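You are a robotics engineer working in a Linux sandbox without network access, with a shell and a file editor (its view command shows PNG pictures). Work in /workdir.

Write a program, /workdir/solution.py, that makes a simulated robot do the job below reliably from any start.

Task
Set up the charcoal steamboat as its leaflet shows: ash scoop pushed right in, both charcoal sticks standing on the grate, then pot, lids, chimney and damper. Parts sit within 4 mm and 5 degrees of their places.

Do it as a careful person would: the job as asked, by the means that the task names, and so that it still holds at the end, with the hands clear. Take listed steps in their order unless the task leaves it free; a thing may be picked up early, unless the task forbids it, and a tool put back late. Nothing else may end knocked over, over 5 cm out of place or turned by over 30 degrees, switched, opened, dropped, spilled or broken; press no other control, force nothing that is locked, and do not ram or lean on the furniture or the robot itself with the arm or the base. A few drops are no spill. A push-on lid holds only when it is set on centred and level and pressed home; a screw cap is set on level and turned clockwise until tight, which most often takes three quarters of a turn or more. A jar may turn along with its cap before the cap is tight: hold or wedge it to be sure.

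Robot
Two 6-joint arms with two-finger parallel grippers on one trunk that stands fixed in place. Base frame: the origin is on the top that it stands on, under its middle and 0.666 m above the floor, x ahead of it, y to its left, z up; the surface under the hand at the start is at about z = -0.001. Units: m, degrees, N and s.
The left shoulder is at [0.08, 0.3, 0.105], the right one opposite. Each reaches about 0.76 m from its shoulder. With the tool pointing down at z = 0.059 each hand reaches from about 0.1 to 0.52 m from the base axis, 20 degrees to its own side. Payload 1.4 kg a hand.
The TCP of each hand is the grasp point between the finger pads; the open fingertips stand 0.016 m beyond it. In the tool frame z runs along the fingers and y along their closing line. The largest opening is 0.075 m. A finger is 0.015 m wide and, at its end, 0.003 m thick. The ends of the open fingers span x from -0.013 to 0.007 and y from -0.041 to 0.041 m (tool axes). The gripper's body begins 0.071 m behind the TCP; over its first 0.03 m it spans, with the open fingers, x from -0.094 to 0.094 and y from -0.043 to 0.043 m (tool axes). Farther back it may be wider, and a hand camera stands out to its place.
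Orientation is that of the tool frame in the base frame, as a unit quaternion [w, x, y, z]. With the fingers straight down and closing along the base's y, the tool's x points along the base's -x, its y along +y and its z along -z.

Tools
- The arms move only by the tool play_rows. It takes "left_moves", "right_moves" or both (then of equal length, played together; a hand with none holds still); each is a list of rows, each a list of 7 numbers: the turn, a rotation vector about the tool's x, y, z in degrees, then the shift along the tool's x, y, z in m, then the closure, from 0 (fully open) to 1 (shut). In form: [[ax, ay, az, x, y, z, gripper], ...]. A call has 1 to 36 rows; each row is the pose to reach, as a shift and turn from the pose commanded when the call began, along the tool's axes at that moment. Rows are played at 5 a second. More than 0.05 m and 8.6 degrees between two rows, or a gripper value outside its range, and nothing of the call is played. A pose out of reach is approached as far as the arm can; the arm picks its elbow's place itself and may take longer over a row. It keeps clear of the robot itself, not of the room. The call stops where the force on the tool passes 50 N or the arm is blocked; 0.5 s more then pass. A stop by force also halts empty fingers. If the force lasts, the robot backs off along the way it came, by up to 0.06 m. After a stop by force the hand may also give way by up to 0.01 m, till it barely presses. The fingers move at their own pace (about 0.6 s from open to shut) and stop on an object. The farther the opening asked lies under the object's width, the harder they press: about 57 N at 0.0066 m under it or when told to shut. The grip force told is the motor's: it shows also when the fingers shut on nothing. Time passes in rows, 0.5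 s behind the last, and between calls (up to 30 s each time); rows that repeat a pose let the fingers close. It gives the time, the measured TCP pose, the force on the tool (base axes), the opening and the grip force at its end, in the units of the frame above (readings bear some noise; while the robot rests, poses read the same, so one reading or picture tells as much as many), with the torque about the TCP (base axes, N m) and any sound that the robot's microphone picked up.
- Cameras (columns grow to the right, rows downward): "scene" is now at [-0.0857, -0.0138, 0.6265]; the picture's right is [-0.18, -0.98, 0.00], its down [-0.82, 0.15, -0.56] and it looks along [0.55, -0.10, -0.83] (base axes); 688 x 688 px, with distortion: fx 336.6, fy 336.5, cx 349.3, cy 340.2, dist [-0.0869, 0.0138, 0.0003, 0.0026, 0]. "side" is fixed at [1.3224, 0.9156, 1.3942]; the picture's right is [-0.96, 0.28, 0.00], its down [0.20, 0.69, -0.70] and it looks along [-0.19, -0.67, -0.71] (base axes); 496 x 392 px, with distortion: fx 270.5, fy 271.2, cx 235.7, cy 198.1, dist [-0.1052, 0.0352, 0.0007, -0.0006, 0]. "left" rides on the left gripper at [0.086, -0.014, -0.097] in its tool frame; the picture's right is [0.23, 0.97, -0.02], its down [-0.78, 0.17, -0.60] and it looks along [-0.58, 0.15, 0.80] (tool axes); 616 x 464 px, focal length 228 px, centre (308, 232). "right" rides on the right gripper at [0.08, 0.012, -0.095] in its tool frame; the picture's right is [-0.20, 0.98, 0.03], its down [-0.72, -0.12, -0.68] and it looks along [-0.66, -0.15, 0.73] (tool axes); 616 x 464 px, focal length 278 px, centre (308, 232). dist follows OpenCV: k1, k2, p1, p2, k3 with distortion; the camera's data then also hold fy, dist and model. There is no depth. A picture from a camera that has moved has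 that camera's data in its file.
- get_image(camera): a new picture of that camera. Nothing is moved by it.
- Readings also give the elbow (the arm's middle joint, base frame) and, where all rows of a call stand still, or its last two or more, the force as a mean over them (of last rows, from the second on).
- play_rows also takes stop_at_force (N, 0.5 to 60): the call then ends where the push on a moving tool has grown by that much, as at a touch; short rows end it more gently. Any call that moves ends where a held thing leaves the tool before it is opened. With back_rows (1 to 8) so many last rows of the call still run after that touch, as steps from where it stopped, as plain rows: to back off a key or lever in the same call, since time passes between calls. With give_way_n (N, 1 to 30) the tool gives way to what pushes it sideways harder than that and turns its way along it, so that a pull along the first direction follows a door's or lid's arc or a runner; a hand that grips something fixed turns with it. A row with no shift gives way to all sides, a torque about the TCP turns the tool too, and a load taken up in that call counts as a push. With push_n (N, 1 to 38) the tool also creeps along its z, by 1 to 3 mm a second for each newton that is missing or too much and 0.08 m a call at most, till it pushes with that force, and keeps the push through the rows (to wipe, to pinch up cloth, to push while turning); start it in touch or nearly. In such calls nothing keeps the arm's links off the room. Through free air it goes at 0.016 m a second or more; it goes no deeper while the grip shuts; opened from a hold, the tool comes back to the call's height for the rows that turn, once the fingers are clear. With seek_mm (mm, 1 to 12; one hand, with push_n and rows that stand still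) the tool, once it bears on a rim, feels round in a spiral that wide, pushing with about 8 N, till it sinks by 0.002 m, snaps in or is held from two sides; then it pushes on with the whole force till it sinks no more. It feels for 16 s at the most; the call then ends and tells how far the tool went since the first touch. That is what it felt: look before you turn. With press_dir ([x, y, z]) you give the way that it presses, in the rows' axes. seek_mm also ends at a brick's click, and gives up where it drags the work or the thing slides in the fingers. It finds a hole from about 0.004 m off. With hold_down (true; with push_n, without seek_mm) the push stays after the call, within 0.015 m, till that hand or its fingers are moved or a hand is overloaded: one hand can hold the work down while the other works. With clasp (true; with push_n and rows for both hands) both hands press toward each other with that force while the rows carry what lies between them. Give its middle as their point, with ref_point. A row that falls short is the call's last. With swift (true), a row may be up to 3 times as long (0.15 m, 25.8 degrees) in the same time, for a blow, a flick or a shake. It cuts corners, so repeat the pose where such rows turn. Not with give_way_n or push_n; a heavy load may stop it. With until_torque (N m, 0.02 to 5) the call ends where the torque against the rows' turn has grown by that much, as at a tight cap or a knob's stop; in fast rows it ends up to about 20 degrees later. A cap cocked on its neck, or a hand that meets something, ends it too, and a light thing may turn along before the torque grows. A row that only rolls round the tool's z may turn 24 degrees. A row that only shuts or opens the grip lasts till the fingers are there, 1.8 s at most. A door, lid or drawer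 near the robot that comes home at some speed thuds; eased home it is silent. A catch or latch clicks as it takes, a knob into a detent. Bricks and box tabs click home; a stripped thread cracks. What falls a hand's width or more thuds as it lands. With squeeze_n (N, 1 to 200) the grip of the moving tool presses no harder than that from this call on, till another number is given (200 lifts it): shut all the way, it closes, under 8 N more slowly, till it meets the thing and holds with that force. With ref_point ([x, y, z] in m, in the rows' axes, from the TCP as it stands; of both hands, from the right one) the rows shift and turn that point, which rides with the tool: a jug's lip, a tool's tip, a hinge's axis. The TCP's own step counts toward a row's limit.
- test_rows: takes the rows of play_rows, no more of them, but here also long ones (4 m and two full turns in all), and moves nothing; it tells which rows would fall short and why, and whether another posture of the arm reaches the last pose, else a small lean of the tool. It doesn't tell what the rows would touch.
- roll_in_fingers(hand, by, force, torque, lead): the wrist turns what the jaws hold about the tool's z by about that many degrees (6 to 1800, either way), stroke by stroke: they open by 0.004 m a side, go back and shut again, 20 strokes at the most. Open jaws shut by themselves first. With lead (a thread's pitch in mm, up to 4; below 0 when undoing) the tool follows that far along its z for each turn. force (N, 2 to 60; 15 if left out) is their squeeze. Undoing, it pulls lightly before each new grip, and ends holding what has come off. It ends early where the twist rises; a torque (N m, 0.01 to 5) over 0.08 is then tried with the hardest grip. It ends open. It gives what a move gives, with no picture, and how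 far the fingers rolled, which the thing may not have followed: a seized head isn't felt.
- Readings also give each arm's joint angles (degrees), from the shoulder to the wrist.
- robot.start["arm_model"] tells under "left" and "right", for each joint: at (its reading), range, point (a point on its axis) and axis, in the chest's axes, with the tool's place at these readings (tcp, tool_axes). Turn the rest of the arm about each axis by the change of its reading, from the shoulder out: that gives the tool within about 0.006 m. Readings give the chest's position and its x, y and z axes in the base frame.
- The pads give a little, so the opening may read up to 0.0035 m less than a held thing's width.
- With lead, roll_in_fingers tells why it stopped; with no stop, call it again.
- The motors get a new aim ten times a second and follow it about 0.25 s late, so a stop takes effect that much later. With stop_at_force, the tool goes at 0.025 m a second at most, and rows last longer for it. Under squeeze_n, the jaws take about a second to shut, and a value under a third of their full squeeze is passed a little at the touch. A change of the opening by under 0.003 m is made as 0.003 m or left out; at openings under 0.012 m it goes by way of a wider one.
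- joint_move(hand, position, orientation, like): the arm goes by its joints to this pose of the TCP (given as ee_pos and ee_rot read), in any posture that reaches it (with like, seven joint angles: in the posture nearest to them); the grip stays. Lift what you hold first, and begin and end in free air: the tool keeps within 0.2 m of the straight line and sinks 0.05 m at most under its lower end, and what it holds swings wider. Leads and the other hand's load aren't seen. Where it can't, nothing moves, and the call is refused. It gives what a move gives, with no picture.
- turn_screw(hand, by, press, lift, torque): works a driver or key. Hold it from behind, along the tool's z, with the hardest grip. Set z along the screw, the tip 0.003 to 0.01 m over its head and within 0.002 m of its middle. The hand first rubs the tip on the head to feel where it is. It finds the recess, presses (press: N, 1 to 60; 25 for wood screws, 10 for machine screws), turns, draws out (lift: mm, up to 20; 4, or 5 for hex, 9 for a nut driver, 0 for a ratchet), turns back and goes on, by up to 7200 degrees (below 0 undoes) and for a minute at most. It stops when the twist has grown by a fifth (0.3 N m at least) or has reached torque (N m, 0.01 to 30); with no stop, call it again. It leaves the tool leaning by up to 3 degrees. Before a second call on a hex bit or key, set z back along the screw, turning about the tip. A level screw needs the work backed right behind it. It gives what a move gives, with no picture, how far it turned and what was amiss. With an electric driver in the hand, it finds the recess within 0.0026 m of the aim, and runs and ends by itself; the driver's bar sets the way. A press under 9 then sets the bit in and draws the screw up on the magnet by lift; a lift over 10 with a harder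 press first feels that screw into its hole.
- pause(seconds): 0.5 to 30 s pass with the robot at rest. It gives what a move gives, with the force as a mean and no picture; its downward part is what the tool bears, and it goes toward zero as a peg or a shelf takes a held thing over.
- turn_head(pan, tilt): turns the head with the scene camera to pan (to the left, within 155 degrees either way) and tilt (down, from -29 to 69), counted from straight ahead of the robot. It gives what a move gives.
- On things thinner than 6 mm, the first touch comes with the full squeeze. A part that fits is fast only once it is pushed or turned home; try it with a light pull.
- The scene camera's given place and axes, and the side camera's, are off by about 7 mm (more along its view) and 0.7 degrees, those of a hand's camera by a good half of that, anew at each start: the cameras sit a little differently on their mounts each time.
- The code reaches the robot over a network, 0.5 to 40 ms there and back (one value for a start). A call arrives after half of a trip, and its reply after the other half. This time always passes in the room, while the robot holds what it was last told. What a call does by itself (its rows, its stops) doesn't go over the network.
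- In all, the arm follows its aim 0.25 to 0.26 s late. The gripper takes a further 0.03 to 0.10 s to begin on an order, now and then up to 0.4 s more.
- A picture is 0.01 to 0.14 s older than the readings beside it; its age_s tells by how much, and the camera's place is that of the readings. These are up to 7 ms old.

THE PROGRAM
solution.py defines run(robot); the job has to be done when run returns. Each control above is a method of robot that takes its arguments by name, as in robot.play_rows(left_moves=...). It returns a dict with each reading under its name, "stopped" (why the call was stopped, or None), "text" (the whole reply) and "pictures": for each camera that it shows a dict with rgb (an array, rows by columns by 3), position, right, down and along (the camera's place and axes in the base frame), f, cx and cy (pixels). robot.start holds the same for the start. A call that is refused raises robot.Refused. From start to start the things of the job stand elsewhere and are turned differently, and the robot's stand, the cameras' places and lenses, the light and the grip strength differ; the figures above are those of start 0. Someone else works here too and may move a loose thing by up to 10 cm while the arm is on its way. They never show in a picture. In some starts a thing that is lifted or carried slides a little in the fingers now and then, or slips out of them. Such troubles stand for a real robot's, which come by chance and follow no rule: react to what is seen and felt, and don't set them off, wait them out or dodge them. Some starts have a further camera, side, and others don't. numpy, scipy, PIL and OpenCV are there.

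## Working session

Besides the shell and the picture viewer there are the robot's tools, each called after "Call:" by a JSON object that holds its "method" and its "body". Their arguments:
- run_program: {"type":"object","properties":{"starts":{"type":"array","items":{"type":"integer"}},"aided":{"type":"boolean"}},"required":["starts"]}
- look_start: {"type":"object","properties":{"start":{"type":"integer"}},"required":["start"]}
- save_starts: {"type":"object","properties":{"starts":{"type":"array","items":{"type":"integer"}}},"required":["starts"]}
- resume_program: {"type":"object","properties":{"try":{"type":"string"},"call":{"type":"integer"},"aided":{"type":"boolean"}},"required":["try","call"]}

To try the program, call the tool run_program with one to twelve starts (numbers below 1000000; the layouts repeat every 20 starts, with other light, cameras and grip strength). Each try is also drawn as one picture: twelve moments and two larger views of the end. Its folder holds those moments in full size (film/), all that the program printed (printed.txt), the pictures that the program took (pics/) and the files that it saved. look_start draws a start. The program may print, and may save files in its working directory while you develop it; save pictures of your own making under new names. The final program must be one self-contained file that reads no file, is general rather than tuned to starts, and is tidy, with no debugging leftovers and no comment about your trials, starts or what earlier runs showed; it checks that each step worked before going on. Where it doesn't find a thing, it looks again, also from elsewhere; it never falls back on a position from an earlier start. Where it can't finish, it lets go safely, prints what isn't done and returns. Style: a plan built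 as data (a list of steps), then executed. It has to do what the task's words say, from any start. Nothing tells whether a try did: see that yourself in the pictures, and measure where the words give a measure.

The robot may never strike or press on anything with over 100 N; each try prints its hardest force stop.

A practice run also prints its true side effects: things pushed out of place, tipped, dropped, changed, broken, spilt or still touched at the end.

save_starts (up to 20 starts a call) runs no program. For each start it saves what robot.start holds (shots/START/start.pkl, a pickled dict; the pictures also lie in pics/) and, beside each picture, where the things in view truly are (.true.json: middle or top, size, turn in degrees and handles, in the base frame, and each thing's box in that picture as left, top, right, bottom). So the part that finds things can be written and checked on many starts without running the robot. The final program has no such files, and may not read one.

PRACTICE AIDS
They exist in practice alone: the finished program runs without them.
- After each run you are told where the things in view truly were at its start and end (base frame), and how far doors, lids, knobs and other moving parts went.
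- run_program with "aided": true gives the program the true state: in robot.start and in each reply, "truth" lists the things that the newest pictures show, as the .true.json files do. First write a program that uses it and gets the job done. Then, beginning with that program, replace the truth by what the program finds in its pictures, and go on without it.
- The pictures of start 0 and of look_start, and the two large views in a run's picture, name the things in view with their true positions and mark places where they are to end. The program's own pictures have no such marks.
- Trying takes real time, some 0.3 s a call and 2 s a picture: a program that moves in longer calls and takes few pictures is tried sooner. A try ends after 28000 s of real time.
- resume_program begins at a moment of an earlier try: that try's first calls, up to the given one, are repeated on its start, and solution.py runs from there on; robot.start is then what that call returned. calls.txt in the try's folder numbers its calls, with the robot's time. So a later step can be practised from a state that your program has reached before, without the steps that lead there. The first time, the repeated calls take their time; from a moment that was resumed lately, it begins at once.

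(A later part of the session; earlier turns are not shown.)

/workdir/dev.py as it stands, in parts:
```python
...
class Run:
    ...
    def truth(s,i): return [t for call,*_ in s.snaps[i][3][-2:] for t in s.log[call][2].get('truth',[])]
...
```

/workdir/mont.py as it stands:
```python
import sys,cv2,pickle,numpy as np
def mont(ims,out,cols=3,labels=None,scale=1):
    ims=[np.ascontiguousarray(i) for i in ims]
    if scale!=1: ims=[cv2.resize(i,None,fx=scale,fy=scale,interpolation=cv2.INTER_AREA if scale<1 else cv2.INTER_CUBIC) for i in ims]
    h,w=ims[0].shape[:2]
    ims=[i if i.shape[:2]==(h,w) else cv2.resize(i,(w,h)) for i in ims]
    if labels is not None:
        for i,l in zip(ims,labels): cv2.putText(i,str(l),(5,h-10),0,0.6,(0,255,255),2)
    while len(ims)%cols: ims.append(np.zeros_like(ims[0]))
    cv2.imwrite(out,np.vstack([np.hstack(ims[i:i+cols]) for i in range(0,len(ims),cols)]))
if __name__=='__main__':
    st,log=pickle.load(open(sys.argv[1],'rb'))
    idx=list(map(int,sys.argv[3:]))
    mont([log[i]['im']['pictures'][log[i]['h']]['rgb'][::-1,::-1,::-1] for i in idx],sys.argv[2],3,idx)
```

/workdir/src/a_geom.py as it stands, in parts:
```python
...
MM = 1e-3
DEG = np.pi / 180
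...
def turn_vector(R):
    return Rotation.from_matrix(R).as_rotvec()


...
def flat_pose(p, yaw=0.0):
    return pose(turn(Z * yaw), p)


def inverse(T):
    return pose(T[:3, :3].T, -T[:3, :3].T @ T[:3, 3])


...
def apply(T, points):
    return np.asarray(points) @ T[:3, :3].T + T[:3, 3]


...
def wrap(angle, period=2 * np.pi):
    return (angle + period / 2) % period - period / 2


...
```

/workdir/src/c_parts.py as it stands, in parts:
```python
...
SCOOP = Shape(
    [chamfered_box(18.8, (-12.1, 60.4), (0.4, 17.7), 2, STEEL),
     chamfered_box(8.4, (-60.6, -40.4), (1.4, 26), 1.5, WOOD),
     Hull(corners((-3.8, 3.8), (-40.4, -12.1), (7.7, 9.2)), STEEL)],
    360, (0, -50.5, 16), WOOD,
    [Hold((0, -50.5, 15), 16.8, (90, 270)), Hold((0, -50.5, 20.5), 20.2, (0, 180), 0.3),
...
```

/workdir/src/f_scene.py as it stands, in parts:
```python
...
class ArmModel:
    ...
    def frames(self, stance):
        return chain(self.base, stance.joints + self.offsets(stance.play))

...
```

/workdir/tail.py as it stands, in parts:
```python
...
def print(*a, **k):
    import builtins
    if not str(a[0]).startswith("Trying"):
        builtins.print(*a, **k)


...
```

```bash
cd /workdir && cat ed.py dev.py sv.py ev.py t15.py nf.sh; ls runs | tail -20
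```

```text
def sub(f,a,b,count=1):
    s=open(f).read(); assert a in s,(f,a[:60]); open(f,'w').write(s.replace(a,b) if count==0 else s.replace(a,b,count))
def between(f,a,b,new):
    s=open(f).read(); i=s.index(a); j=s.index(b,i+1) if b else len(s); open(f,'w').write(s[:i]+new+s[j:])
G,SO,PA,AR,VI,SC,PL,RO,JO=['src/'+n+'.py' for n in 'a_geom b_solids c_parts d_arm e_vision f_scene g_plan h_robot i_job'.split()]
import os; os.environ['OMP_NUM_THREADS']=os.environ['OPENBLAS_NUM_THREADS']='1'
import glob,pickle,time,sys
for f in sorted(glob.glob('src/?_*.py')): exec(compile(open(f).read(),f,'exec'))
cv2.setNumThreads(1)
from mont import mont
np.set_printoptions(precision=2,suppress=True,linewidth=220)
TRUTH=pickle.load(open('v/truth.pkl','rb'))
def readpose(r,h):
    q=list(r[h+'_ee_rot']); return pose(Rotation.from_quat(q[1:]+q[:1]).as_matrix(),r[h+'_ee_pos'])
def campose(p): return pose(Rotation.from_matrix(np.array([p['right'],p['down'],p['along']]).T).as_matrix(),p['position'])
def loadsurvey(s):
    st,log=pickle.load(open(glob.glob(f'runs/00[67]_start{s}/log.pkl')[0],'rb'))
    M={h:inverse(readpose(st,h))@campose(st['pictures'][h]) for h in HANDS}; sc=Scene(M); views=[]
    for h,r,im in log:
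        p=im['pictures'][h]; o=other(h)
        S={h:Stance(joints_for(BASE[h],campose(p)@inverse(M[h])),r[h+'_opening'],sc.belief.add(JOINT_PLAY)),o:Stance(joints_for(BASE[o],readpose(r,o)),r[o+'_opening'],sc.arms[o].play)}
        views.append(View(h,p,S,sc.arms[h].gains))
    return sc,views
def draw(sc,v,z=1):
    im=cv2.resize(np.uint8(np.clip(v.image[:,:,::-1],0,255)*np.where(v.free,1,.75)[...,None]),None,fx=z,fy=z,interpolation=cv2.INTER_CUBIC)
    for b in sc.bodies:
        l=sc.outline(v,b)
        if not len(l.points): continue
        g=v.find_edges(*l[1:5],np.full(len(l.points),1.5))[1]
        for u,w in zip((l.pixels+.5)*z-.5,g): cv2.circle(im,tuple(np.round(u*16).astype(int)),14,(255,60,0) if w>.12 else (255,0,255),-1,cv2.LINE_AA,4)
    return im[::-1,::-1]
def truescale(tr):
    t={x['name'].split()[-1]:x for x in tr}
    return np.sum([t['pot']['size'][0],t['pot']['size'][1],t['stand']['size'][0],t['lid']['size'][0]])/(.25+.2062+.1696+.1945),np.sum([t[n]['size'][2] for n in('pot','stand','chimney','grate')])/(.11+.07415+.07317+.04677)
def compare(sc,tr):
    bs=[b for b in sc.parts.values() if b.known and not b.holder]; A=np.array([b.middle for b in bs])
    ts=[min([x for x in tr if x['name'].endswith(b.name.split()[-1])],key=lambda x:norm(x['centre']-b.middle)) for b in bs]; B=np.array([t['centre'] for t in ts])
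    a,b=A[:,0]+1j*A[:,1],B[:,0]+1j*B[:,1]; w=np.ones(len(a))
    for i in range(8):
        ma,mb=np.average(a,weights=w),np.average(b,weights=w); th=np.angle((w*(b-mb)*np.conj(a-ma)).sum()); e=(a-ma)*np.exp(1j*th)+mb-b; w=1/(1+(abs(e)/.002)**2)
    dz=A[:,2]-B[:,2]; dz-=np.median(dz); out={}
    for bd,t,x,z in zip(bs,ts,e,dz):
        out[bd.name]=(abs(x)*1000,z*1000,wrap(yaw_of(bd.pose)+th-t['yaw']*DEG,bd.shape.period)/DEG if bd.shape.period and not t['tilt'] else 0,tilt_of(bd.pose)/DEG-t['tilt'])
    return out
def restore(s):
    sc,views=loadsurvey(s); x,bs,M=pickle.load(open(f'v/S{s}.pkl','rb'))
    for h,a in sc.arms.items():
        a.mount=M[h]; own=[v for v in views if v.hand==h]; a.gains=grey_balance([v.image for v in own])
        for v in own: v.image*=a.gains
    sc.belief.x=x.copy(); sc.belief.mean=x.copy(); sc.belief.cov*=1e-3
    for n,b in [('board',sc.board),*sc.parts.items()]:
        b.assume(bs[n][1],spread(1,.1,1,.2)); b.known=bs[n][0]
    for v in views: sc.aim(v)
    return sc,views
Body.base=None; Body.suspect=False
def note(*a): pass
def snapshot(*a): pass
class Run:
    def __init__(s,name):
        s.dir=sorted(glob.glob(f'runs/*_start{name}') or glob.glob(f'runs/{name}'))[-1]
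        class U(pickle.Unpickler):
            def persistent_load(u,k): return globals()[k]
        s.start,s.log,s.snaps=U(open(s.dir+'/log.pkl','rb')).load()
    def picture(s,call):
        (h,p),=s.log[call][2]['pictures'].items(); return dict(p,rgb=cv2.imdecode(p['rgb'],1))
    def snap(s,i):
        import copy
        kind,n,sc,vs,name=s.snaps[i]; sc=pickle.loads(pickle.dumps(sc)); views=[]
        sc.board.shape=BOARD
        for k,b in sc.parts.items(): b.shape=PARTS[k]
        for call,h,st,cam in vs:
            v=View(h,s.picture(call),st,sc.arms[h].gains); v.call=call; sc.aim(v); views.append(v)
            if kind==2: v.camera=cam
        return sc,views
    def truth(s,i): return [t for call,*_ in s.snaps[i][3][-2:] for t in s.log[call][2].get('truth',[])]
def crop(sc,v,name,size=600,margin=1.3,marks=True):
    b=sc.parts[name]; u=v.project(b.points(sc.pose_in(v,b))); u=np.clip(u,0,[616,464]); c=(u.min(0)+u.max(0))/2; n=int(max(np.ptp(u,axis=0).max()*margin,40)); z=size/n
    im=cv2.warpAffine(np.uint8(np.clip(v.image[:,:,::-1]/255,0,1)**.8*255*np.where(v.free,1,.8)[...,None]),np.array([[z,0,size/2-z*c[0]],[0,z,size/2-z*c[1]]]),(size,size),flags=cv2.INTER_CUBIC)
    for b in sc.bodies if marks else ():
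        l=sc.outline(v,b)
        if not len(l.points): continue
        g=v.find_edges(*l[1:5],np.full(len(l.points),1.5))[1]
        for u,w in zip((l.pixels-c)*z+size/2,g): cv2.circle(im,tuple(np.round(u*16).astype(int)),18,(255,60,0) if w>.12 else (0,255,0),-1,cv2.LINE_AA,4)
    return im[::-1,::-1]
from dev import *
# sv.py START then items part:snap:hand (negative snap = no overlay)
R=Run(sys.argv[1]); ims=[]; L=[]
for a in sys.argv[2:]:
    name,i,hs=(a+':lr').split(':')[:3]; i=int(i); sc,views=R.snap(abs(i))
    name={'fl':'first lid','sl':'second lid','fs':'first stick','ss':'second stick'}.get(name,name)
    for v in [v for v in views if v.hand[0] in hs][-4:]: ims.append(draw(sc,v) if name=='all' else crop(sc,v,name,marks=i>=0,margin=1.12 if name in('pot','stand') else 1.4)); L.append(f'{i} {v.hand}')
mont(ims,'v/a.png',2 if len(ims) in(2,4) else min(3,len(ims)),L,1 if len(ims)<5 else .8)
from dev import *
np.set_printoptions(precision=1)
def lasttruth(R):
    last={}
    for n,k,r in R.log:
        g=collections.defaultdict(list)
        for t in r.get('truth') or []: g[t['name'].split()[-1]].append(t)
        for name,ts in g.items():
            if len(ts)>=len(last.get(name,[])): last[name]=ts
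    return last
if __name__=='__main__':
  for a in sys.argv[1:]:
    R=Run(a); L=lasttruth(R); st=L['stand'][0]; sx,sz=truescale([v[0] for v in L.values()]); S=np.array([sx,sx,sz])
    F=flat_pose(np.array(st['centre'])-Z*st['size'][2]/2,st['yaw']*DEG); sc=R.snaps[-1][2]
    print(a,f'scale {sx:.3f} {sz:.3f} est',sc.parts['pot'].scale[1:].round(3).tolist(),end=' ')
    for n,per in(('scoop',360),('grate',180),('stick',60),('pot',180),('lid',90),('chimney',0),('damper',0)):
        for t in L[n]:
            p=apply(inverse(F),t['centre'])/S/MM; p[2]-=t['size'][2]/2/sz/MM
            print(f"{n[:4]}({p[0]:.1f},{p[1]:.1f},{p[2]:.1f}|{wrap(t['yaw']-st['yaw'],per) if per else 0:.0f},{t['tilt']:.0f})",end=' ')
    print()
from dev import *
# print truth changes over time for a named kind
R=Run(sys.argv[1]); last=None
for i,(n,k,r) in enumerate(R.log):
    ts=[(tuple(t['centre']),t['yaw'],t['tilt']) for t in r.get('truth') or [] if t['name'].endswith(sys.argv[2])]
    if ts and ts!=last and int(sys.argv[3])<=i<=int(sys.argv[4]): print(i,n,ts)
    last=ts or last
d=$(ls -d runs/*_start$1 runs/$1 2>/dev/null | tail -1)
awk -F'[][ ]' -v a=$2 -v b=$3 '$2>=a && $2<=b' $d/notes.txt | grep -v "${4:- look }" | sed -E 's/ [0-9]+s\]/]/; s/ +/ /g' | cut -c1-${5:-100}
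015_start28
015_start30
015_start31
015_start32
015_start33
015_start34
016_start24
016_start28
016_start29
016_start35
016_start36
016_start37
016_start38
016_start39
017_start20
017_start21
017_start22
017_start25
017_start26
017_start29
```

```bash
cd /workdir && cat refine.py; cat t22.py; cat mock.py
```

```text
from dev import *
# least squares on shape parameters, poses and cameras marginalised
def feats(name,si,solid,p,pull):
    """list of (key, column)"""
    out=collections.defaultdict(lambda:np.zeros(len(p)))
    if isinstance(solid,Lathe):
        q=p-solid.at; r=norm(q[:,:2]); radial=(pull[:,:2]*q[:,:2]).sum(1)/np.maximum(r,1e-6)
        rz=np.c_[r,q[:,2]][:,None]-solid.a; run=solid.b-solid.a
        t=np.clip((rz*run).sum(2)/(run**2).sum(1),0,1); k=norm(rz-t[...,None]*run).argmin(1); t=t[np.arange(len(p)),k]
        cut=np.abs(q[:,1]+solid.cut)<1e-6 if solid.cut is not None else np.zeros(len(p),bool)
        for v in range(len(solid.a)):
            w=(k==v)*(1-t)+((k+1)%len(solid.a)==v)*t
            out[name,si,v,'r']+=w*radial*~cut; out[name,si,v,'z']+=w*pull[:,2]
        if solid.cut is not None: out[name,si,-1,'cut']+=-pull[:,1]*cut
        if solid.at.any(): out[name,si,-1,'y']+=pull[:,1]
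    elif name=='pot':
        out[name,1,-1,'hx']+=pull[:,0]*np.sign(p[:,0]); s=np.clip((np.abs(p[:,0])-.092)/.029,0,1)
        for tag,w in(('o',s),('i',1-s)):
            out[name,1,-1,'hy'+tag]+=pull[:,1]*np.sign(p[:,1])*w; out[name,1,-1,'hz'+tag]+=pull[:,2]*w
        out[name,1,-1,'hr']+=norm(pull)
    return out
def work(run,reach=float(sys.argv[1])):
    R=Run(run); H=collections.defaultdict(float); g=collections.defaultdict(float)
    tr=R.start.get('truth') or TRUTH[int(run.split('start')[1])]
    for i,s in enumerate(R.snaps):
        if s[0]!=1 or len(s[3])>2 or (i+1<len(R.snaps) and R.snaps[i+1][0]==1): continue
        if len(s[3])==1 and i%4>1: continue
        sc,views=R.snap(i); B=sc.belief
        B.cov=B.cov*3
        for b in sc.bodies[1:]: b.doubt(spread(3,3,3) if b.holder else spread(3,.1,3,3) if b.base else spread(3,.05,3,.1))
        for a in sc.arms.values(): B.fade(a.play,1,JOINT_PLAY)
        shown=sc.shown(views); sc.fit(views,shown,(5,3)); rows=[]
        for v in views:
            S=sc.aim(v)
            for b in shown:
                if sc.support([v],b)[0]<.5: continue
                T=sc.pose_in(v,b); parts=[]
                for si,solid in enumerate(b.shape.solids):
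                    line=Scene.outline(sc,v,b,[solid])
                    if len(line.points)<4: continue
                    sc.outline=lambda *a:line; J=sc.evidence(v,b,S,3)[0]; del sc.outline
                    p=v.local(line.points); rc=np.maximum(2,reach*MM*v.f/p[:,2]*(1 if isinstance(solid,Lathe) else 1.5))
                    gaps,good=v.find_edges(*line[1:5],rc)
                    pull=np.c_[line.normals,-(line.normals*p[:,:2]).sum(1)/p[:,2]]*v.f/p[:,2:]@v.camera[:3,:3].T@T[:3,:3]*MM
                    var=.4**2+(.3*MM*v.f/p[:,2])**2
                    w=good*np.where((line.inner==line.outer)|(line.inner==ANY),.4,1)/var/(1+(gaps/(.5+.5*rc))**2)**2
                    parts.append([J,gaps,w,feats(b.name.split()[-1],si,solid,b.local(T,line.points),pull),good.sum()])
                n=max(1,sum(p[4] for p in parts)/20)
                for p in parts: p[2]=p[2]/n
                rows+=parts
        if not rows: continue
        keys=sorted({k for r in rows for k,c in r[3].items() if c.any()})
        if not keys: continue
        K=np.vstack([np.array([r[3].get(k,0*r[1]) for k in keys]).T for r in rows]); J,e,w=(np.concatenate([r[j] for r in rows]) for j in range(3))
        P=np.linalg.inv(B.cov); A=np.linalg.inv(P+(J.T*w)@J); C=(K.T*w)@J
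        h=(K.T*w)@K-C@A@C.T; gg=(K.T*w)@e-C@A@((J.T*w)@e+P@(B.mean-B.x))
        for a,ka in enumerate(keys):
            g[ka]+=gg[a]
            for c,kc in enumerate(keys): H[ka,kc]+=h[a,c]
    return dict(H),dict(g)
if __name__=='__main__':
    import multiprocessing as mp
    res=mp.Pool(2).map(work,sys.argv[2:],1)
    keys=sorted({k for H,g in res for k in g}); H=sum(np.array([[h.get((a,b),0) for b in keys] for a in keys]) for h,g in res); g=sum(np.array([g.get(a,0) for a in keys]) for h,g in res)
    C=np.linalg.inv(H/20+np.eye(len(keys))/2**2); d=C@g/20; D={k:(x,np.sqrt(C[i,i])) for i,(k,x) in enumerate(zip(keys,d))}
    SH={n.split()[-1]:s for n,s in PARTS.items()}
    for name,si in sorted({k[:2] for k in keys}):
        s=SH[name].solids[si]; print(name,si,end=': ')
        for v,(r,z) in enumerate(getattr(s,'a',[])):
            (dr,sr),(dz,sz)=(D.get((name,si,v,c),(0,2)) for c in 'rz')
            if min(sr,sz)<1: print(f'({r/MM:.1f}{dr:+.1f}{"?"*int(sr>.6)},{z/MM:.1f}{dz:+.1f}{"?"*int(sz>.6)})',end=' ')
        print(*[f'{k[3]}{x:+.1f}±{s:.1f}' for k,(x,s) in D.items() if k[:3]==(name,si,-1)])
import glob,re,numpy as np,collections,sys
D=collections.defaultdict(list)
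for f in glob.glob('runs/01[45]_start*/notes.txt') if len(sys.argv)<2 else glob.glob(f'runs/{sys.argv[1]}_start*/notes.txt'):
    if '015_start28' in f: continue
    for l in open(f):
        if 'MOVE' in l: name=l.split('MOVE')[1].split(' cost')[0].split()[-2]
        if 'glide' in l: g=np.array(re.findall(r'\[([^\]]*)\]',l)[1].split(),float)
        if 'line up' in l:
            s=np.array(re.findall(r'\[([^\]]*)\]',l)[1].split(),float); a=float(l.split()[-1])
            D[name].append((*s,a,np.linalg.norm(g),-s@g/np.linalg.norm(g)))
np.set_printoptions(precision=1,suppress=True,linewidth=200)
for n,d in D.items():
    d=np.array(d); big=d[:,4]>6
    print(n,len(d),big.sum(),'lag',np.percentile(d[big,5],[5,50,90,97,100]),'norm big',np.percentile(np.linalg.norm(d[big,:3],axis=1),[50,90,100]),'small',np.percentile(np.linalg.norm(d[~big,:3],axis=1),[50,90,100]),'ang',np.percentile(d[:,3],[50,90,100]))
import dev
from dev import *
from multiprocessing import Pool
import traceback
PLAN[0].way[-1]=(0,1,0)
class M:
    class Refused(Exception): pass
    def __init__(s,n):
        s.start=pickle.load(open(glob.glob(f'runs/00[67]_start{n}/log.pkl')[0],'rb'))[0]; s.T={h:readpose(s.start,h) for h in HANDS}; s.o=dict.fromkeys(HANDS,.075); s.w=0; s.t=0
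    def play_rows(s,**k):
        r={'stopped':None,'text':''}
        for h in HANDS:
            if h+'_moves' in k:
                m=np.array([[0]*7]+k[h+'_moves']); assert len(m)<=37 and norm(np.diff(m[:,3:6],axis=0)).max()<.05,m
                assert (Rotation.from_rotvec(m[1:,:3]*DEG)*Rotation.from_rotvec(m[:-1,:3]*DEG).inv()).magnitude().max()<8.6*DEG
                s.T[h]=s.T[h]@pose(turn(m[-1,:3]*DEG),m[-1,3:6]); s.o[h]=s.w if m[-1,6]==1 else .075*(1-m[-1,6]); n=len(m)
            r[h+'_ee_pos']=s.T[h][:3,3]; r[h+'_ee_rot']=np.roll(Rotation.from_matrix(s.T[h][:3,:3]).as_quat(),1); r[h+'_opening']=s.o[h]; r[h+'_ft_force']=[0,0,0]
        s.t+=n*.2+.3
        return r
    def get_image(s,camera): return s.start
def setup(n):
    sc,views=restore(n); rob=M(n); job=Job(rob); rig=job.rig; out=[f'== {n}']
    sc.belief.drop(len(rig.scene.belief.x)); job.scene=rig.scene=rig.planner.scene=sc; job.stand=sc.parts['stand']
    def note(*a):
        if a[0]=='MOVE': out.append(f'{a[1].split()[-1][:2]}:{a[2][0]}{a[8]:.0f}/{a[4]:.0f}'); rob.w=a[10]*MM
        if a[0]=='opening': out[-1]+=f'v{rig.planner.last_cost:.0f}'
        if a[0] in('TROUBLE','infeasible as held'): raise KeyError(str(a[-1]))
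    dev.note=note; dev.print=lambda *a:None; rig.look=lambda *h:[]; sc.confirm=lambda *a:True
    rig.play({h:[mirrored(h,SURVEY[-1])] for h in HANDS})
    return job,rob,out
def one(n):
    job,rob,out=setup(n); t0=time.time()
    try: job.perform(PLAN); job.finish(); out+=[h+' UNPARKED' for h in HANDS if norm(job.rig.joints[h]-mirrored(h,PARK))>6*DEG]
    except (KeyError,Trouble) as e: out.append('!!'+str(e))
    except Exception: out.append(traceback.format_exc()[-420:])
    print(*out,f'{rob.t:.0f}s sim {time.time()-t0:.0f}s',flush=True)
if __name__=='__main__': Pool(2).map(one,list(map(int,sys.argv[1:])) or range(20,40),1)
```

```bash
cd /workdir && sh nf.sh 29 20 130 " look " 130 | head -70; python t15.py 29 scoop 40 130 | head -40; python t15.py 29 stand 0 130; python - <<'E'
from dev import *
R=Run(29)
for t in R.start['truth']:
    if t['name'].split()[-1] in('scoop','stand'): print(t)
E
```

```text
[24] MOVE scoop right cost 1.7 to [ 280.3 -108.6 12.9] tilt 20.0 width 21.6 slant 0.1 0.0
[29] glide right [ 0.1 0. -11.9] left [1.4 1. 0.9] 0.5
[30] glide right [ 1.4 1. -29.1] left [-0.3 -0.2 -0.8] 0.2
[32] opening 22.4 for 21.6
[33] glide right [ 0. 0. 40.] left [-1.9 -0.6 2.2] 0.4
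[34] DROP scoop 5 36 [ 336.4 -197.4 128.1]
[35] stopped left the tool [-2.5, -1.6, -1.5] []
[35] TROUBLE the scoop has left the fingers
[37] SUSPECT first lid 0.3 68 True
[40] tried 0.0 1 0.54 0.0
[40] tried 0.0 9 0.43 176.7
[40] tried -11.9 3 0.12 0.0
[40] tried -11.9 9 0.15 91.0
[40] tried 3.7 1 0.01 0.0
[40] tried 3.7 2 0.02 90.1
[40] tried 4.0 3 0.27 0.0
[40] tried 4.0 5 0.25 175.4
[48] tried 0.0 1 0.71 0.1
[48] tried 0.0 7 0.53 174.2
[48] tried -11.4 3 0.10 0.0
[48] tried -11.4 9 0.14 89.2
[48] tried 3.7 3 0.10 0.0
[48] tried 3.7 7 0.13 90.0
[48] tried 3.9 3 0.19 0.0
[48] tried 3.9 9 0.25 89.6
[48] found scoop [ 294.3 -243.9 14.7] 105.9 0.1
[50] MOVE scoop right cost 1.9 to [ 280.6 -108.1 12.9] tilt 20.0 width 21.6 slant 0.1 0.0
[55] glide right [ -0.2 -1.4 -11. ] left [ 0.1 -0.6 -0.8] 0.9
[56] glide right [ 0. -0.6 -30.8] left [-0.3 -1.1 -1.5] 0.1
[58] glide right [-0.2 -1.5 -1.6] left [-0.2 -0.8 -0.4] 0.2
[60] opening 22.4 for 21.6
[61] glide right [ 0. 0. 40.] left [-1.9 -0. 2.4] 0.5
[67] glide right [ 2.6 7.4 -1.1] left [-0.1 -0.1 0.8] 0.1
[68] glide right [ 2. 0.1 -75.8] left [ 0.1 -0.7 -0.9] 0.1
[70] line up [-0.5 1.5 -0.2] 0.7
[71] glide right [ 0.3 -0.4 0.2] left [ 0.1 -0.9 0.3] 0.7
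[73] line up [0.2 0.2 0. ] 1.7
[74] glide right [-0.1 -0.4 0.6] left [ 0.1 -1. 0.5] 0.6
[76] line up [ 0.1 0.7 -0.9] 1.2
[77] glide right [13.7 0.8 -0.5] left [-0.2 -0.8 1.2] 0.1
[79] line up [-0.9 2.3 -1.8] 1.0
[80] glide right [ 0.6 -1.2 1. ] left [ 0.5 -0.8 -0.1] 0.4
[82] line up [-0.7 2. -0.5] 0.9
[83] glide right [ 0.4 -0.9 -0.2] left [ 0.3 0.6 -0.3] 0.4
[85] line up [-0.5 -1.1 1. ] 0.6
[86] glide right [ 0.6 0.8 -0.5] left [0.7 0.1 0.8] 0.1
[88] line up [-0.3 -1.5 -0.7] 0.4
[89] glide right [12.1 2.1 0.3] left [ 4.5 1.3 -0.4] 1.8
[91] line up [-6.3 -2.4 -2.2] 1.6
[91] RETREAT
[92] glide right [-6.3 -1. -1.2] left [-1.7 -0.8 -0.3] 0.4
[93] glide right [-15.3 -0.7 1.1] left [-1.5 -1.8 -0.9] 0.8
[94] glide right [-3.2 -2.5 74.5] left [-2.2 -0.3 0.8] 0.7
[97] glide right [ -0.2 -0. -74.4] left [ 1.3 -0.4 -0.1] 0.1
[99] line up [-0.7 -1.1 -0.9] 1.0
[100] glide right [14.5 2.2 -0.4] left [ 0.1 0. -0.1] 0.3
[102] line up [-1. 0.8 -0.7] 0.4
[103] glide right [ 0.8 -0.3 0.1] left [ 0.5 -0.2 0.6] 0.4
[105] line up [-1. 0.5 -1.5] 0.6
[106] glide right [0.7 0. 0.5] left [ 0. -0.2 -0.1] 0.3
[108] line up [-0.3 -0.1 -0.2] 0.5
[109] glide right [11.9 1.4 -0.8] left [5.2 1.4 0.1] 1.2
[111] line up [-6.5 -1.7 -2.8] 1.5
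[111] RETREAT
[112] glide right [-5.8 0.1 0.7] left [-0.8 -0.1 0.6] 0.4
[113] glide right [-15.1 -1.9 0.7] left [-2.1 -0.1 -0.2] 0.6
[114] glide right [-1. 0.5 74.4] left [-1. -1. -0.3] 0.3
[117] glide right [-3.7 -1. 1.7] left [-1.1 0.2 0.7] 0.5
[118] glide right [ 1. 0.5 -75.9] left [-0.7 0.7 -1.9] 0.4
[120] line up [ 0.4 -2.2 0.7] 1.7
60 play_rows [((0.3, -0.244, 0.062), 105.0, 0)]
62 play_rows [((0.2, -0.133, 0.147), -89.0, 2)]
63 play_rows [((0.196, -0.129, 0.118), -85.0, 3)]
66 play_rows [((0.198, -0.119, 0.116), -84.0, 0)]
67 play_rows [((0.2, -0.119, 0.042), -84.0, 0)]
70 play_rows [((0.201, -0.119, 0.041), -84.0, 0)]
73 play_rows [((0.201, -0.119, 0.041), -84.0, 2)]
76 play_rows [((0.214, -0.117, 0.039), -84.0, 3)]
79 play_rows [((0.214, -0.117, 0.041), -84.0, 2)]
82 play_rows [((0.214, -0.119, 0.041), -84.0, 2)]
85 play_rows [((0.214, -0.119, 0.04), -84.0, 3)]
88 play_rows [((0.22, -0.118, 0.04), -85.0, 2)]
91 play_rows [((0.217, -0.119, 0.04), -84.0, 3)]
92 play_rows [((0.203, -0.118, 0.043), -84.0, 2)]
93 play_rows [((0.201, -0.12, 0.116), -85.0, 1)]
96 play_rows [((0.2, -0.12, 0.041), -84.0, 1)]
99 play_rows [((0.213, -0.118, 0.04), -84.0, 2)]
102 play_rows [((0.214, -0.118, 0.04), -84.0, 2)]
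105 play_rows [((0.214, -0.119, 0.041), -84.0, 2)]
108 play_rows [((0.22, -0.119, 0.039), -85.0, 2)]
111 play_rows [((0.216, -0.12, 0.04), -84.0, 3)]
112 play_rows [((0.203, -0.122, 0.041), -85.0, 2)]
113 play_rows [((0.203, -0.119, 0.117), -85.0, 1)]
116 play_rows [((0.2, -0.12, 0.117), -85.0, 1)]
117 play_rows [((0.201, -0.121, 0.042), -84.0, 0)]
120 play_rows [((0.2, -0.119, 0.041), -84.0, 2)]
123 play_rows [((0.212, -0.12, 0.04), -84.0, 2)]
124 play_rows [((0.214, -0.118, 0.04), -84.0, 3)]
127 play_rows [((0.214, -0.118, 0.041), -84.0, 2)]
130 play_rows [((0.22, -0.119, 0.04), -84.0, 2)]
0 get_image [((0.325, -0.106, 0.05), -84.0, 0)]
{'name': 'ash scoop', 'centre': [0.293, -0.25, 0.025], 'size': [0.041, 0.13, 0.029], 'yaw': 103.0, 'tilt': 0, 'foot_top_z': [0.011, 0.04]}
{'name': 'steamboat stand', 'centre': [0.325, -0.106, 0.05], 'size': [0.182, 0.182, 0.079], 'yaw': -84.0, 'tilt': 0, 'foot_top_z': [0.011, 0.089]}
```

```bash
cd /workdir && cat > t24.py <<'E'
from dev import *
np.set_printoptions(precision=1)
# front corners of scoop in stand frame (estimate) for each look while within the door
for name in sys.argv[1:]:
    R=Run(name); print(name)
    for i,s in enumerate(R.snaps):
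        sc=s[2]; b=sc.parts['scoop']
        if s[0]!=1 or len(s[3])!=2 or not b.holder: continue
        st=s[3][0][2]; T=sc.arms[b.holder].frames(st[b.holder])[6]@b.pose; D=inverse(sc.parts['stand'].pose)@T
        f=apply(D,np.array([0,60.4,0.4])*MM*b.scale)/b.scale/MM
        if -50<f[1]<-20 and abs(f[0])<10 and f[2]<30:
            tr={t['name'].split()[-1]:t for t in R.truth(i)}; o=''
            if 'scoop' in tr and 'stand' in tr:
                a,c=tr['stand'],tr['scoop']; F=flat_pose(np.array(a['centre'])-Z*a['size'][2]/2,a['yaw']*DEG)
                p=apply(inverse(F),c['centre'])/b.scale/MM; dy=wrap(c['yaw']-a['yaw'],360); o=f"true front x {p[0]-60*dy*DEG:.1f} y {p[1]+60.4:.1f} midz {p[2]:.1f} tilt {c['tilt']}"
            print('  ',i,s[1],f,turn_vector(D[:3,:3])/DEG,f"midz {(apply(D,SCOOP.middle*b.scale)/b.scale/MM)[2]:.1f}",o)
E
python t24.py 017_start29 016_start28 016_start35 016_start36 016_start37 016_start38 016_start39 016_start24; grep -c RETREAT runs/01[67]*/notes.txt
```

```text
017_start29
   38 79 [ -2.1 -44.2  12.5] [-0.3 -0.7  0.6] midz 25.7 true front x -0.6 y -43.9 midz 26.8 tilt 3
   40 82 [ -1.9 -44.   13.8] [-0.3 -0.5  0.6] midz 26.9 true front x -0.6 y -43.9 midz 28.7 tilt 2
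   42 85 [  0.8 -44.   15.1] [ 0.2  0.5 -0.2] midz 27.7 true front x 1.2 y -44.1 midz 28.7 tilt 2
   44 88 [  1.4 -43.9  13.5] [ 0.1 -0.2 -0.3] midz 26.2 true front x 1.2 y -44.1 midz 27.7 tilt 3
   46 91 [  1.5 -38.9  11.7] [-1.4  0.2 -0.8] midz 25.9 true front x 1.9 y -38.4 midz 27.7 tilt 2
   52 102 [ -0.9 -44.4  13.6] [-0.2  0.3  0.2] midz 26.6 true front x 0.2 y -44.9 midz 27.7 tilt 2
   54 105 [ -0.5 -44.5  12.8] [-0.5 -0.1  0.3] midz 26.1 true front x 0.3 y -44.0 midz 27.7 tilt 2
   56 108 [  0.1 -43.8  14. ] [-0.2 -0.4  0. ] midz 27.0 true front x 1.2 y -44.1 midz 28.7 tilt 2
   58 111 [  1.  -39.   11.1] [-1.3 -0.7 -0.1] midz 25.3 true front x 2.9 y -38.5 midz 26.8 tilt 2
   66 127 [ -1.  -43.8  12.8] [-0.3 -0.5  0.3] midz 25.9 true front x 0.3 y -44.0 midz 27.7 tilt 3
   68 130 [ -0.1 -43.8  15.1] [ 0.1  0.4 -0.1] midz 27.7 true front x 0.3 y -44.0 midz 28.7 tilt 2
   70 134 [  1.2 -39.   11.7] [-1.4  0.1 -0.4] midz 26.0 true front x 0.9 y -38.4 midz 27.7 tilt 2
   98 184 [  2.4 -43.   13.8] [-0.3 -0.6 -0.2] midz 27.0 true front x 4.2 y -43.4 midz 28.7 tilt 3
   100 187 [  2.2 -43.1  14. ] [-0.3 -0.6 -0.1] midz 27.1 true front x 4.2 y -43.4 midz 28.7 tilt 2
   102 190 [  0.8 -43.4  14.1] [ 0.  -0.3 -0. ] midz 26.9 true front x 2.4 y -43.2 midz 28.7 tilt 2
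   104 193 [  0.3 -38.8  11.1] [-1.2 -0.  -0.6] midz 25.1 true front x 1.9 y -38.4 midz 26.8 tilt 2
   112 208 [ -0.3 -45.5  12.7] [-0.3 -0.3  0.4] midz 25.8 true front x 1.1 y -45.1 midz 26.8 tilt 2
   114 211 [  0.3 -43.6  12.9] [-0.3 -0.3  0.3] midz 26.1 true front x 1.3 y -43.2 midz 27.7 tilt 2
   116 214 [ -1.1 -42.9  14.6] [-0.1 -0.5  0.5] midz 27.5 true front x 0.4 y -43.1 midz 28.7 tilt 2
   118 217 [ -0.6 -43.3  14.7] [-0.  -0.5  0.4] midz 27.5 true front x 2.4 y -43.2 midz 28.7 tilt 2
   120 220 [  0.3 -38.8  10.8] [-1.3 -0.4 -0.2] midz 25.0 true front x 1.9 y -38.5 midz 26.8 tilt 1
   132 242 [  1.2 -42.8  14.4] [-0.  -0.4 -0.2] midz 27.2 true front x 3.4 y -42.4 midz 28.7 tilt 1
   134 245 [  1.3 -42.9  14.3] [-0.  -0.3 -0.2] midz 27.1 true front x 3.4 y -42.4 midz 28.7 tilt 1
   136 248 [  1.4 -43.3  14.6] [ 0.1 -0.1 -0.2] midz 27.3 true front x 4.2 y -43.4 midz 28.7 tilt 1
   138 251 [  1.  -43.3  14.9] [ 0.2 -0.1 -0.2] midz 27.5 true front x 3.3 y -43.3 midz 28.7 tilt 1
   140 254 [ -0.  -38.8  10.6] [-1.2  0.3 -0.1] midz 24.7 true front x 2.9 y -38.6 midz 25.9 tilt 1
   167 300 [  2.  -45.2  12.6] [-0.3 -0.8  0. ] midz 25.8 true front x 2.1 y -45.3 midz 26.8 tilt 3
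   169 303 [  1.8 -43.8  13.1] [-0.2 -0.7  0. ] midz 26.1 true front x 2.3 y -43.4 midz 27.8 tilt 3
   171 306 [  0.3 -43.2  14.4] [ 0.3 -0.1 -0. ] midz 26.8 true front x 0.4 y -43.2 midz 27.8 tilt 2
   173 309 [  1.4 -38.9  12. ] [-1.3  0.8 -1. ] midz 26.2 true front x 1.9 y -38.5 midz 27.8 tilt 2
   181 324 [ -0.1 -44.6  13.1] [-0.4  0.2  0.2] midz 26.3 true front x -0.7 y -44.1 midz 27.8 tilt 2
   183 327 [  0.3 -43.8  13. ] [-0.3 -0.5  0.3] midz 26.1 true front x 1.3 y -43.3 midz 27.8 tilt 3
   185 330 [ -0.4 -43.5  13.2] [-0.3 -0.4  0.4] midz 26.3 true front x 0.4 y -43.2 midz 27.8 tilt 2
   187 333 [  0.5 -42.8  15.1] [ 0.4  0.2 -0.4] midz 27.5 true front x 0.5 y -42.3 midz 28.7 tilt 2
   189 336 [  0.5 -33.4  13.1] [ 0.2  0.1 -0.1] midz 25.7 true front x 0.5 y -33.8 midz 26.8 tilt 2
016_start28
   43 91 [  2.1 -43.5  15. ] [ 0.4 -0.2 -0.2] midz 27.4 true front x 2.7 y -43.8 midz 28.6 tilt 0
   45 94 [  1.4 -43.3  14.9] [ 0.3 -0.1 -0.2] midz 27.3 true front x 1.8 y -42.8 midz 27.7 tilt 0
   47 97 [  1.8 -43.   13.5] [ 0.2  0.  -0.3] midz 26.1 true front x 1.8 y -42.8 midz 26.7 tilt 0
   49 100 [  1.7 -42.9  13.6] [ 0.3  0.  -0.3] midz 26.1 true front x 1.8 y -42.8 midz 26.7 tilt 0
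   51 103 [ -0.3 -32.7  14.4] [-0.1  0.4 -0.1] midz 27.3 true front x -0.3 y -32.9 midz 28.7 tilt 1
016_start35
   18 52 [  1.9 -43.9  14.7] [ 0.3 -0.2 -0. ] midz 27.1 true front x 2.8 y -43.3 midz 27.0 tilt 1
   20 55 [  1.4 -43.3  14.5] [ 0.4 -0.2 -0. ] midz 26.9 true front x 1.9 y -43.2 midz 27.0 tilt 1
   22 58 [  1.4 -43.4  14.4] [ 0.4 -0.2 -0. ] midz 26.8 true front x 1.9 y -43.2 midz 27.0 tilt 1
   24 61 [  1.  -43.2  14. ] [ 0.4 -0.2 -0. ] midz 26.4 true front x 1.0 y -43.2 midz 26.0 tilt 1
   26 64 [  0.9 -39.2  13.1] [-0.   0.1 -0.5] midz 26.0 true front x 1.0 y -38.6 midz 26.0 tilt 1
   34 79 [  0.8 -42.7  14.2] [ 0.3  0.1 -0.2] midz 26.7 true front x 1.0 y -42.3 midz 26.0 tilt 0
   36 82 [ -0.5 -31.9  13.7] [0.4 0.  0. ] midz 26.1 true front x 0.3 y -31.2 midz 26.0 tilt 0
016_start36
   12 44 [  0.6 -45.1  13.8] [ 0.2 -0.  -0.2] midz 26.4 true front x 0.9 y -44.4 midz 26.6 tilt 1
   14 47 [  0.7 -33.2  14.1] [ 0.3  0.2 -0.3] midz 26.5 true front x 0.8 y -32.1 midz 26.6 tilt 1
016_start37
   14 46 [ -0.5 -45.4  15.6] [ 0.2  0.5 -0.2] midz 28.2 true front x -1.1 y -45.6 midz 28.9 tilt 1
   16 49 [ -1.  -43.8  15.5] [0.2 0.2 0.1] midz 28.1 true front x -1.2 y -44.6 midz 28.9 tilt 0
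   18 52 [ -1.2 -43.6  15. ] [0.1 0.3 0.2] midz 27.6 true front x -1.2 y -44.6 midz 27.9 tilt 0
   20 55 [ -0.5 -43.6  14.5] [0.2 0.1 0.2] midz 27.0 true front x -0.3 y -43.6 midz 27.9 tilt 0
   22 58 [ -1.1 -32.   14.5] [ 0.1  0.4 -0. ] midz 27.2 true front x -1.1 y -32.3 midz 27.9 tilt 0
016_start38
   34 80 [  0.9 -45.3  13.7] [-0.1 -0.1 -0.2] midz 26.6 true front x 1.1 y -45.5 midz 26.9 tilt 0
   36 83 [  0.3 -43.5  14. ] [ 0.  -0.1 -0.1] midz 26.8 true front x 0.1 y -43.3 midz 26.9 tilt 0
   38 86 [  1.5 -32.9  13.1] [-0.1 -0.4 -0.1] midz 26.0 true front x 1.7 y -33.4 midz 25.8 tilt 0
016_start39
   20 54 [  0.6 -43.9  13.8] [ 0.1 -0.1 -0.2] midz 26.6 true front x 1.0 y -44.8 midz 26.9 tilt 1
   22 57 [ -0.5 -32.3  13.7] [-0.4  0.6  0.2] midz 26.9 true front x 0.2 y -32.7 midz 28.0 tilt 2
016_start24
   12 43 [  1.7 -43.4  14. ] [ 0.1 -0.2 -0.4] midz 26.7 true front x 1.4 y -43.7 midz 26.5 tilt 0
   14 46 [  1.4 -43.4  13.6] [ 0.1 -0.3 -0.3] midz 26.3 true front x 1.4 y -43.7 midz 26.5 tilt 0
   16 49 [  0.2 -42.6  13.9] [ 0.1  0.3 -0.1] midz 26.6 true front x -0.7 y -42.6 midz 26.5 tilt 1
   18 52 [ -1.  -32.5  14.2] [ 0.   0.3 -0. ] midz 27.0 true front x -1.6 y -32.7 midz 27.6 tilt 1
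runs/016_start24/notes.txt:0
runs/016_start28/notes.txt:0
runs/016_start29/notes.txt:0
runs/016_start35/notes.txt:2
runs/016_start36/notes.txt:0
runs/016_start37/notes.txt:0
runs/016_start38/notes.txt:3
runs/016_start39/notes.txt:0
runs/017_start20/notes.txt:0
runs/017_start21/notes.txt:3
runs/017_start22/notes.txt:0
runs/017_start25/notes.txt:0
runs/017_start26/notes.txt:0
runs/017_start29/notes.txt:7
```

```bash
cd /workdir && python sv.py 29 scoop:138 scoop:-138
```

```text
(no output)
```

View /workdir/v/a.png

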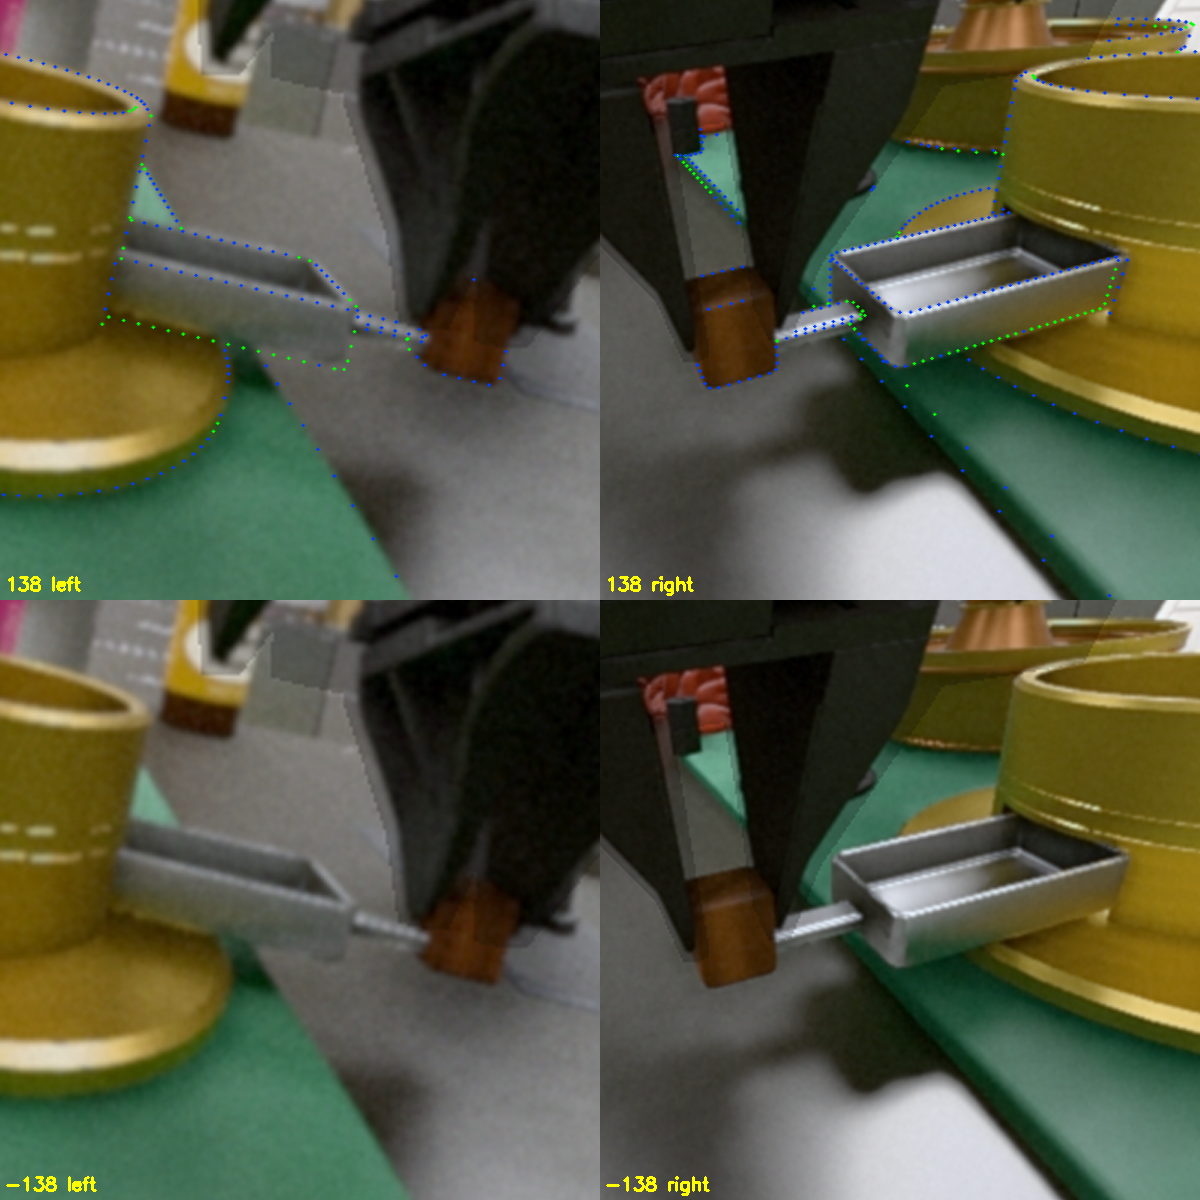

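```bash
cd /workdir && cp -r src old/src_017 && for s in 016_start35 016_start38 017_start21; do echo $s; grep -B3 -A0 RETREAT runs/$s/notes.txt | grep -v " look " | cut -c1-110; grep MOVE runs/$s/notes.txt | cut -c1-60; done
```

```text
016_start35
[62 166s]   glide right [11.5  1.1  0.2] left [6.2 0.4 0.2] 1.8
[64 169s] line up [-7.  -1.1 -0.5] 0.5
[64 169s] RETREAT
--
[184 613s]   glide left [ -1.    1.9 -29.7] left [  1.9   7.7 -13.7] 3.3
[186 615s] line up [-2.  -9.3 13.6] 4.2
[186 615s] RETREAT
[24 58s] MOVE scoop right cost 1.5 to [314.5  37.6  12.1] ti
[96 319s] MOVE grate left cost 0.1 to [356.5  38.8  46.1] ti
[121 385s] MOVE first stick left cost 1.6 to [357.4  16.6  5
[149 454s] MOVE second stick left cost 1.6 to [356.5  61.7  
[159 504s] MOVE second stick left cost 4.3 to [356.1  61.7  
[164 531s] MOVE second stick left cost 6.5 to [356.2  61.6  
[169 562s] MOVE second stick left cost 7.7 to [356.1  61.3  
[204 672s] MOVE pot left cost 0.2 to [356.2  38.3  66.6] til
[236 757s] MOVE first lid right cost 0.6 to [356.2  38.7 128
[264 837s] MOVE second lid right cost 1.4 to [355.8  40.1 12
[297 932s] MOVE chimney right cost 0.6 to [355.3  40.7 157.5
[331 1024s] MOVE damper left cost 4.1 to [508.7 159.3   0. ]
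[356 1103s] MOVE damper left cost 1.1 to [356.1  39.8 221.8]
016_start38
[141 378s]   glide left [  0.4  -0.7 -19.3] left [ 1.6  3.4 -6.4] 1.7
[143 380s] line up [-2.1 -4.5  7.2] 1.8
[143 380s] RETREAT
--
[152 423s]   glide left [  0.4  -0.9 -19.5] left [ 1.4  1.3 -7.1] 1.5
[154 425s] line up [-1.4 -1.7  8.3] 1.6
[154 425s] RETREAT
--
[163 478s]   glide left [  1.4  -0.2 -17.2] left [ 1.8  3.  -6.4] 1.6
[165 481s] line up [-1.3 -3.7  7.5] 1.7
[165 481s] RETREAT
[24 60s] MOVE scoop left cost 6.8 to [262.1 251.7  -0.4] til
[58 171s] MOVE scoop left cost 2.3 to [253.5 -11.   10.8] ti
[99 261s] MOVE grate left cost 0.0 to [288.5  -9.4  40. ] ti
[122 323s] MOVE first stick left cost 2.6 to [289.3 -28.1  4
[183 531s] MOVE first stick left cost 2.2 to [289.3 -29.   4
[209 592s] MOVE second stick left cost 6.1 to [287.1   9.6  
[236 661s] MOVE pot left cost 0.2 to [288.7  -8.8  58. ] til
[264 733s] MOVE second lid right cost 0.8 to [288.4  -9.2 11
[289 798s] MOVE first lid right cost 0.3 to [288.3  -8.5 111
[319 870s] MOVE chimney right cost 0.2 to [288.2  -9.3 137.3
[351 950s] MOVE damper left cost 2.2 to [287.9  -9.3 193.4] 
017_start21
[96 297s]   glide left [ 0.6  0.7 -9.7] left [ 0.6  0.6 -8.5] 2.5
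[98 299s] sits? scoop [-0.  -2.4  9.2] 2.4
[98 299s] RETREAT
--
[111 378s]   glide left [ -0.2  -0.7 -10.2] left [ 0.6  0.6 -8. ] 2.3
[113 381s] sits? scoop [ 0.  -3.1  8.8] 2.5
[113 381s] RETREAT
--
[133 499s]   glide left [-0.4  0.9 -9.9] left [ 1.   0.8 -7.9] 2.7
[135 502s] sits? scoop [ 1.1 -3.   9.2] 2.9
[135 502s] RETREAT
[24 58s] MOVE scoop right cost 2.3 to [272.6   6.3  12. ] ti
[44 142s] MOVE scoop right cost 11.6 to [166.4  -1.1  13.4] 
[67 202s] MOVE scoop left cost 7.9 to [154.8  58.2  41. ] ti
[165 634s] MOVE scoop right cost 11.2 to [101.4 -41.1  11.9]
[192 708s] MOVE scoop left cost 7.6 to [155.   58.   41.7] t
[212 801s] MOVE scoop left cost inf to [273.3   7.2  12.1] t
[218 820s] MOVE scoop left cost inf to [273.2   7.4  12.2] t
[224 838s] MOVE scoop left cost inf to [273.2   7.5  12.2] t
[238 898s] MOVE scoop left cost inf to [272.9   7.3  12.2] t
[252 954s] MOVE scoop left cost inf to [272.9   7.2  12.2] t
[266 1006s] MOVE scoop left cost inf to [272.8   7.2  12.3] 
[280 1059s] MOVE scoop left cost inf to [272.8   7.1  12.3] 
[294 1109s] MOVE scoop left cost inf to [272.8   6.9  12.3] 
```

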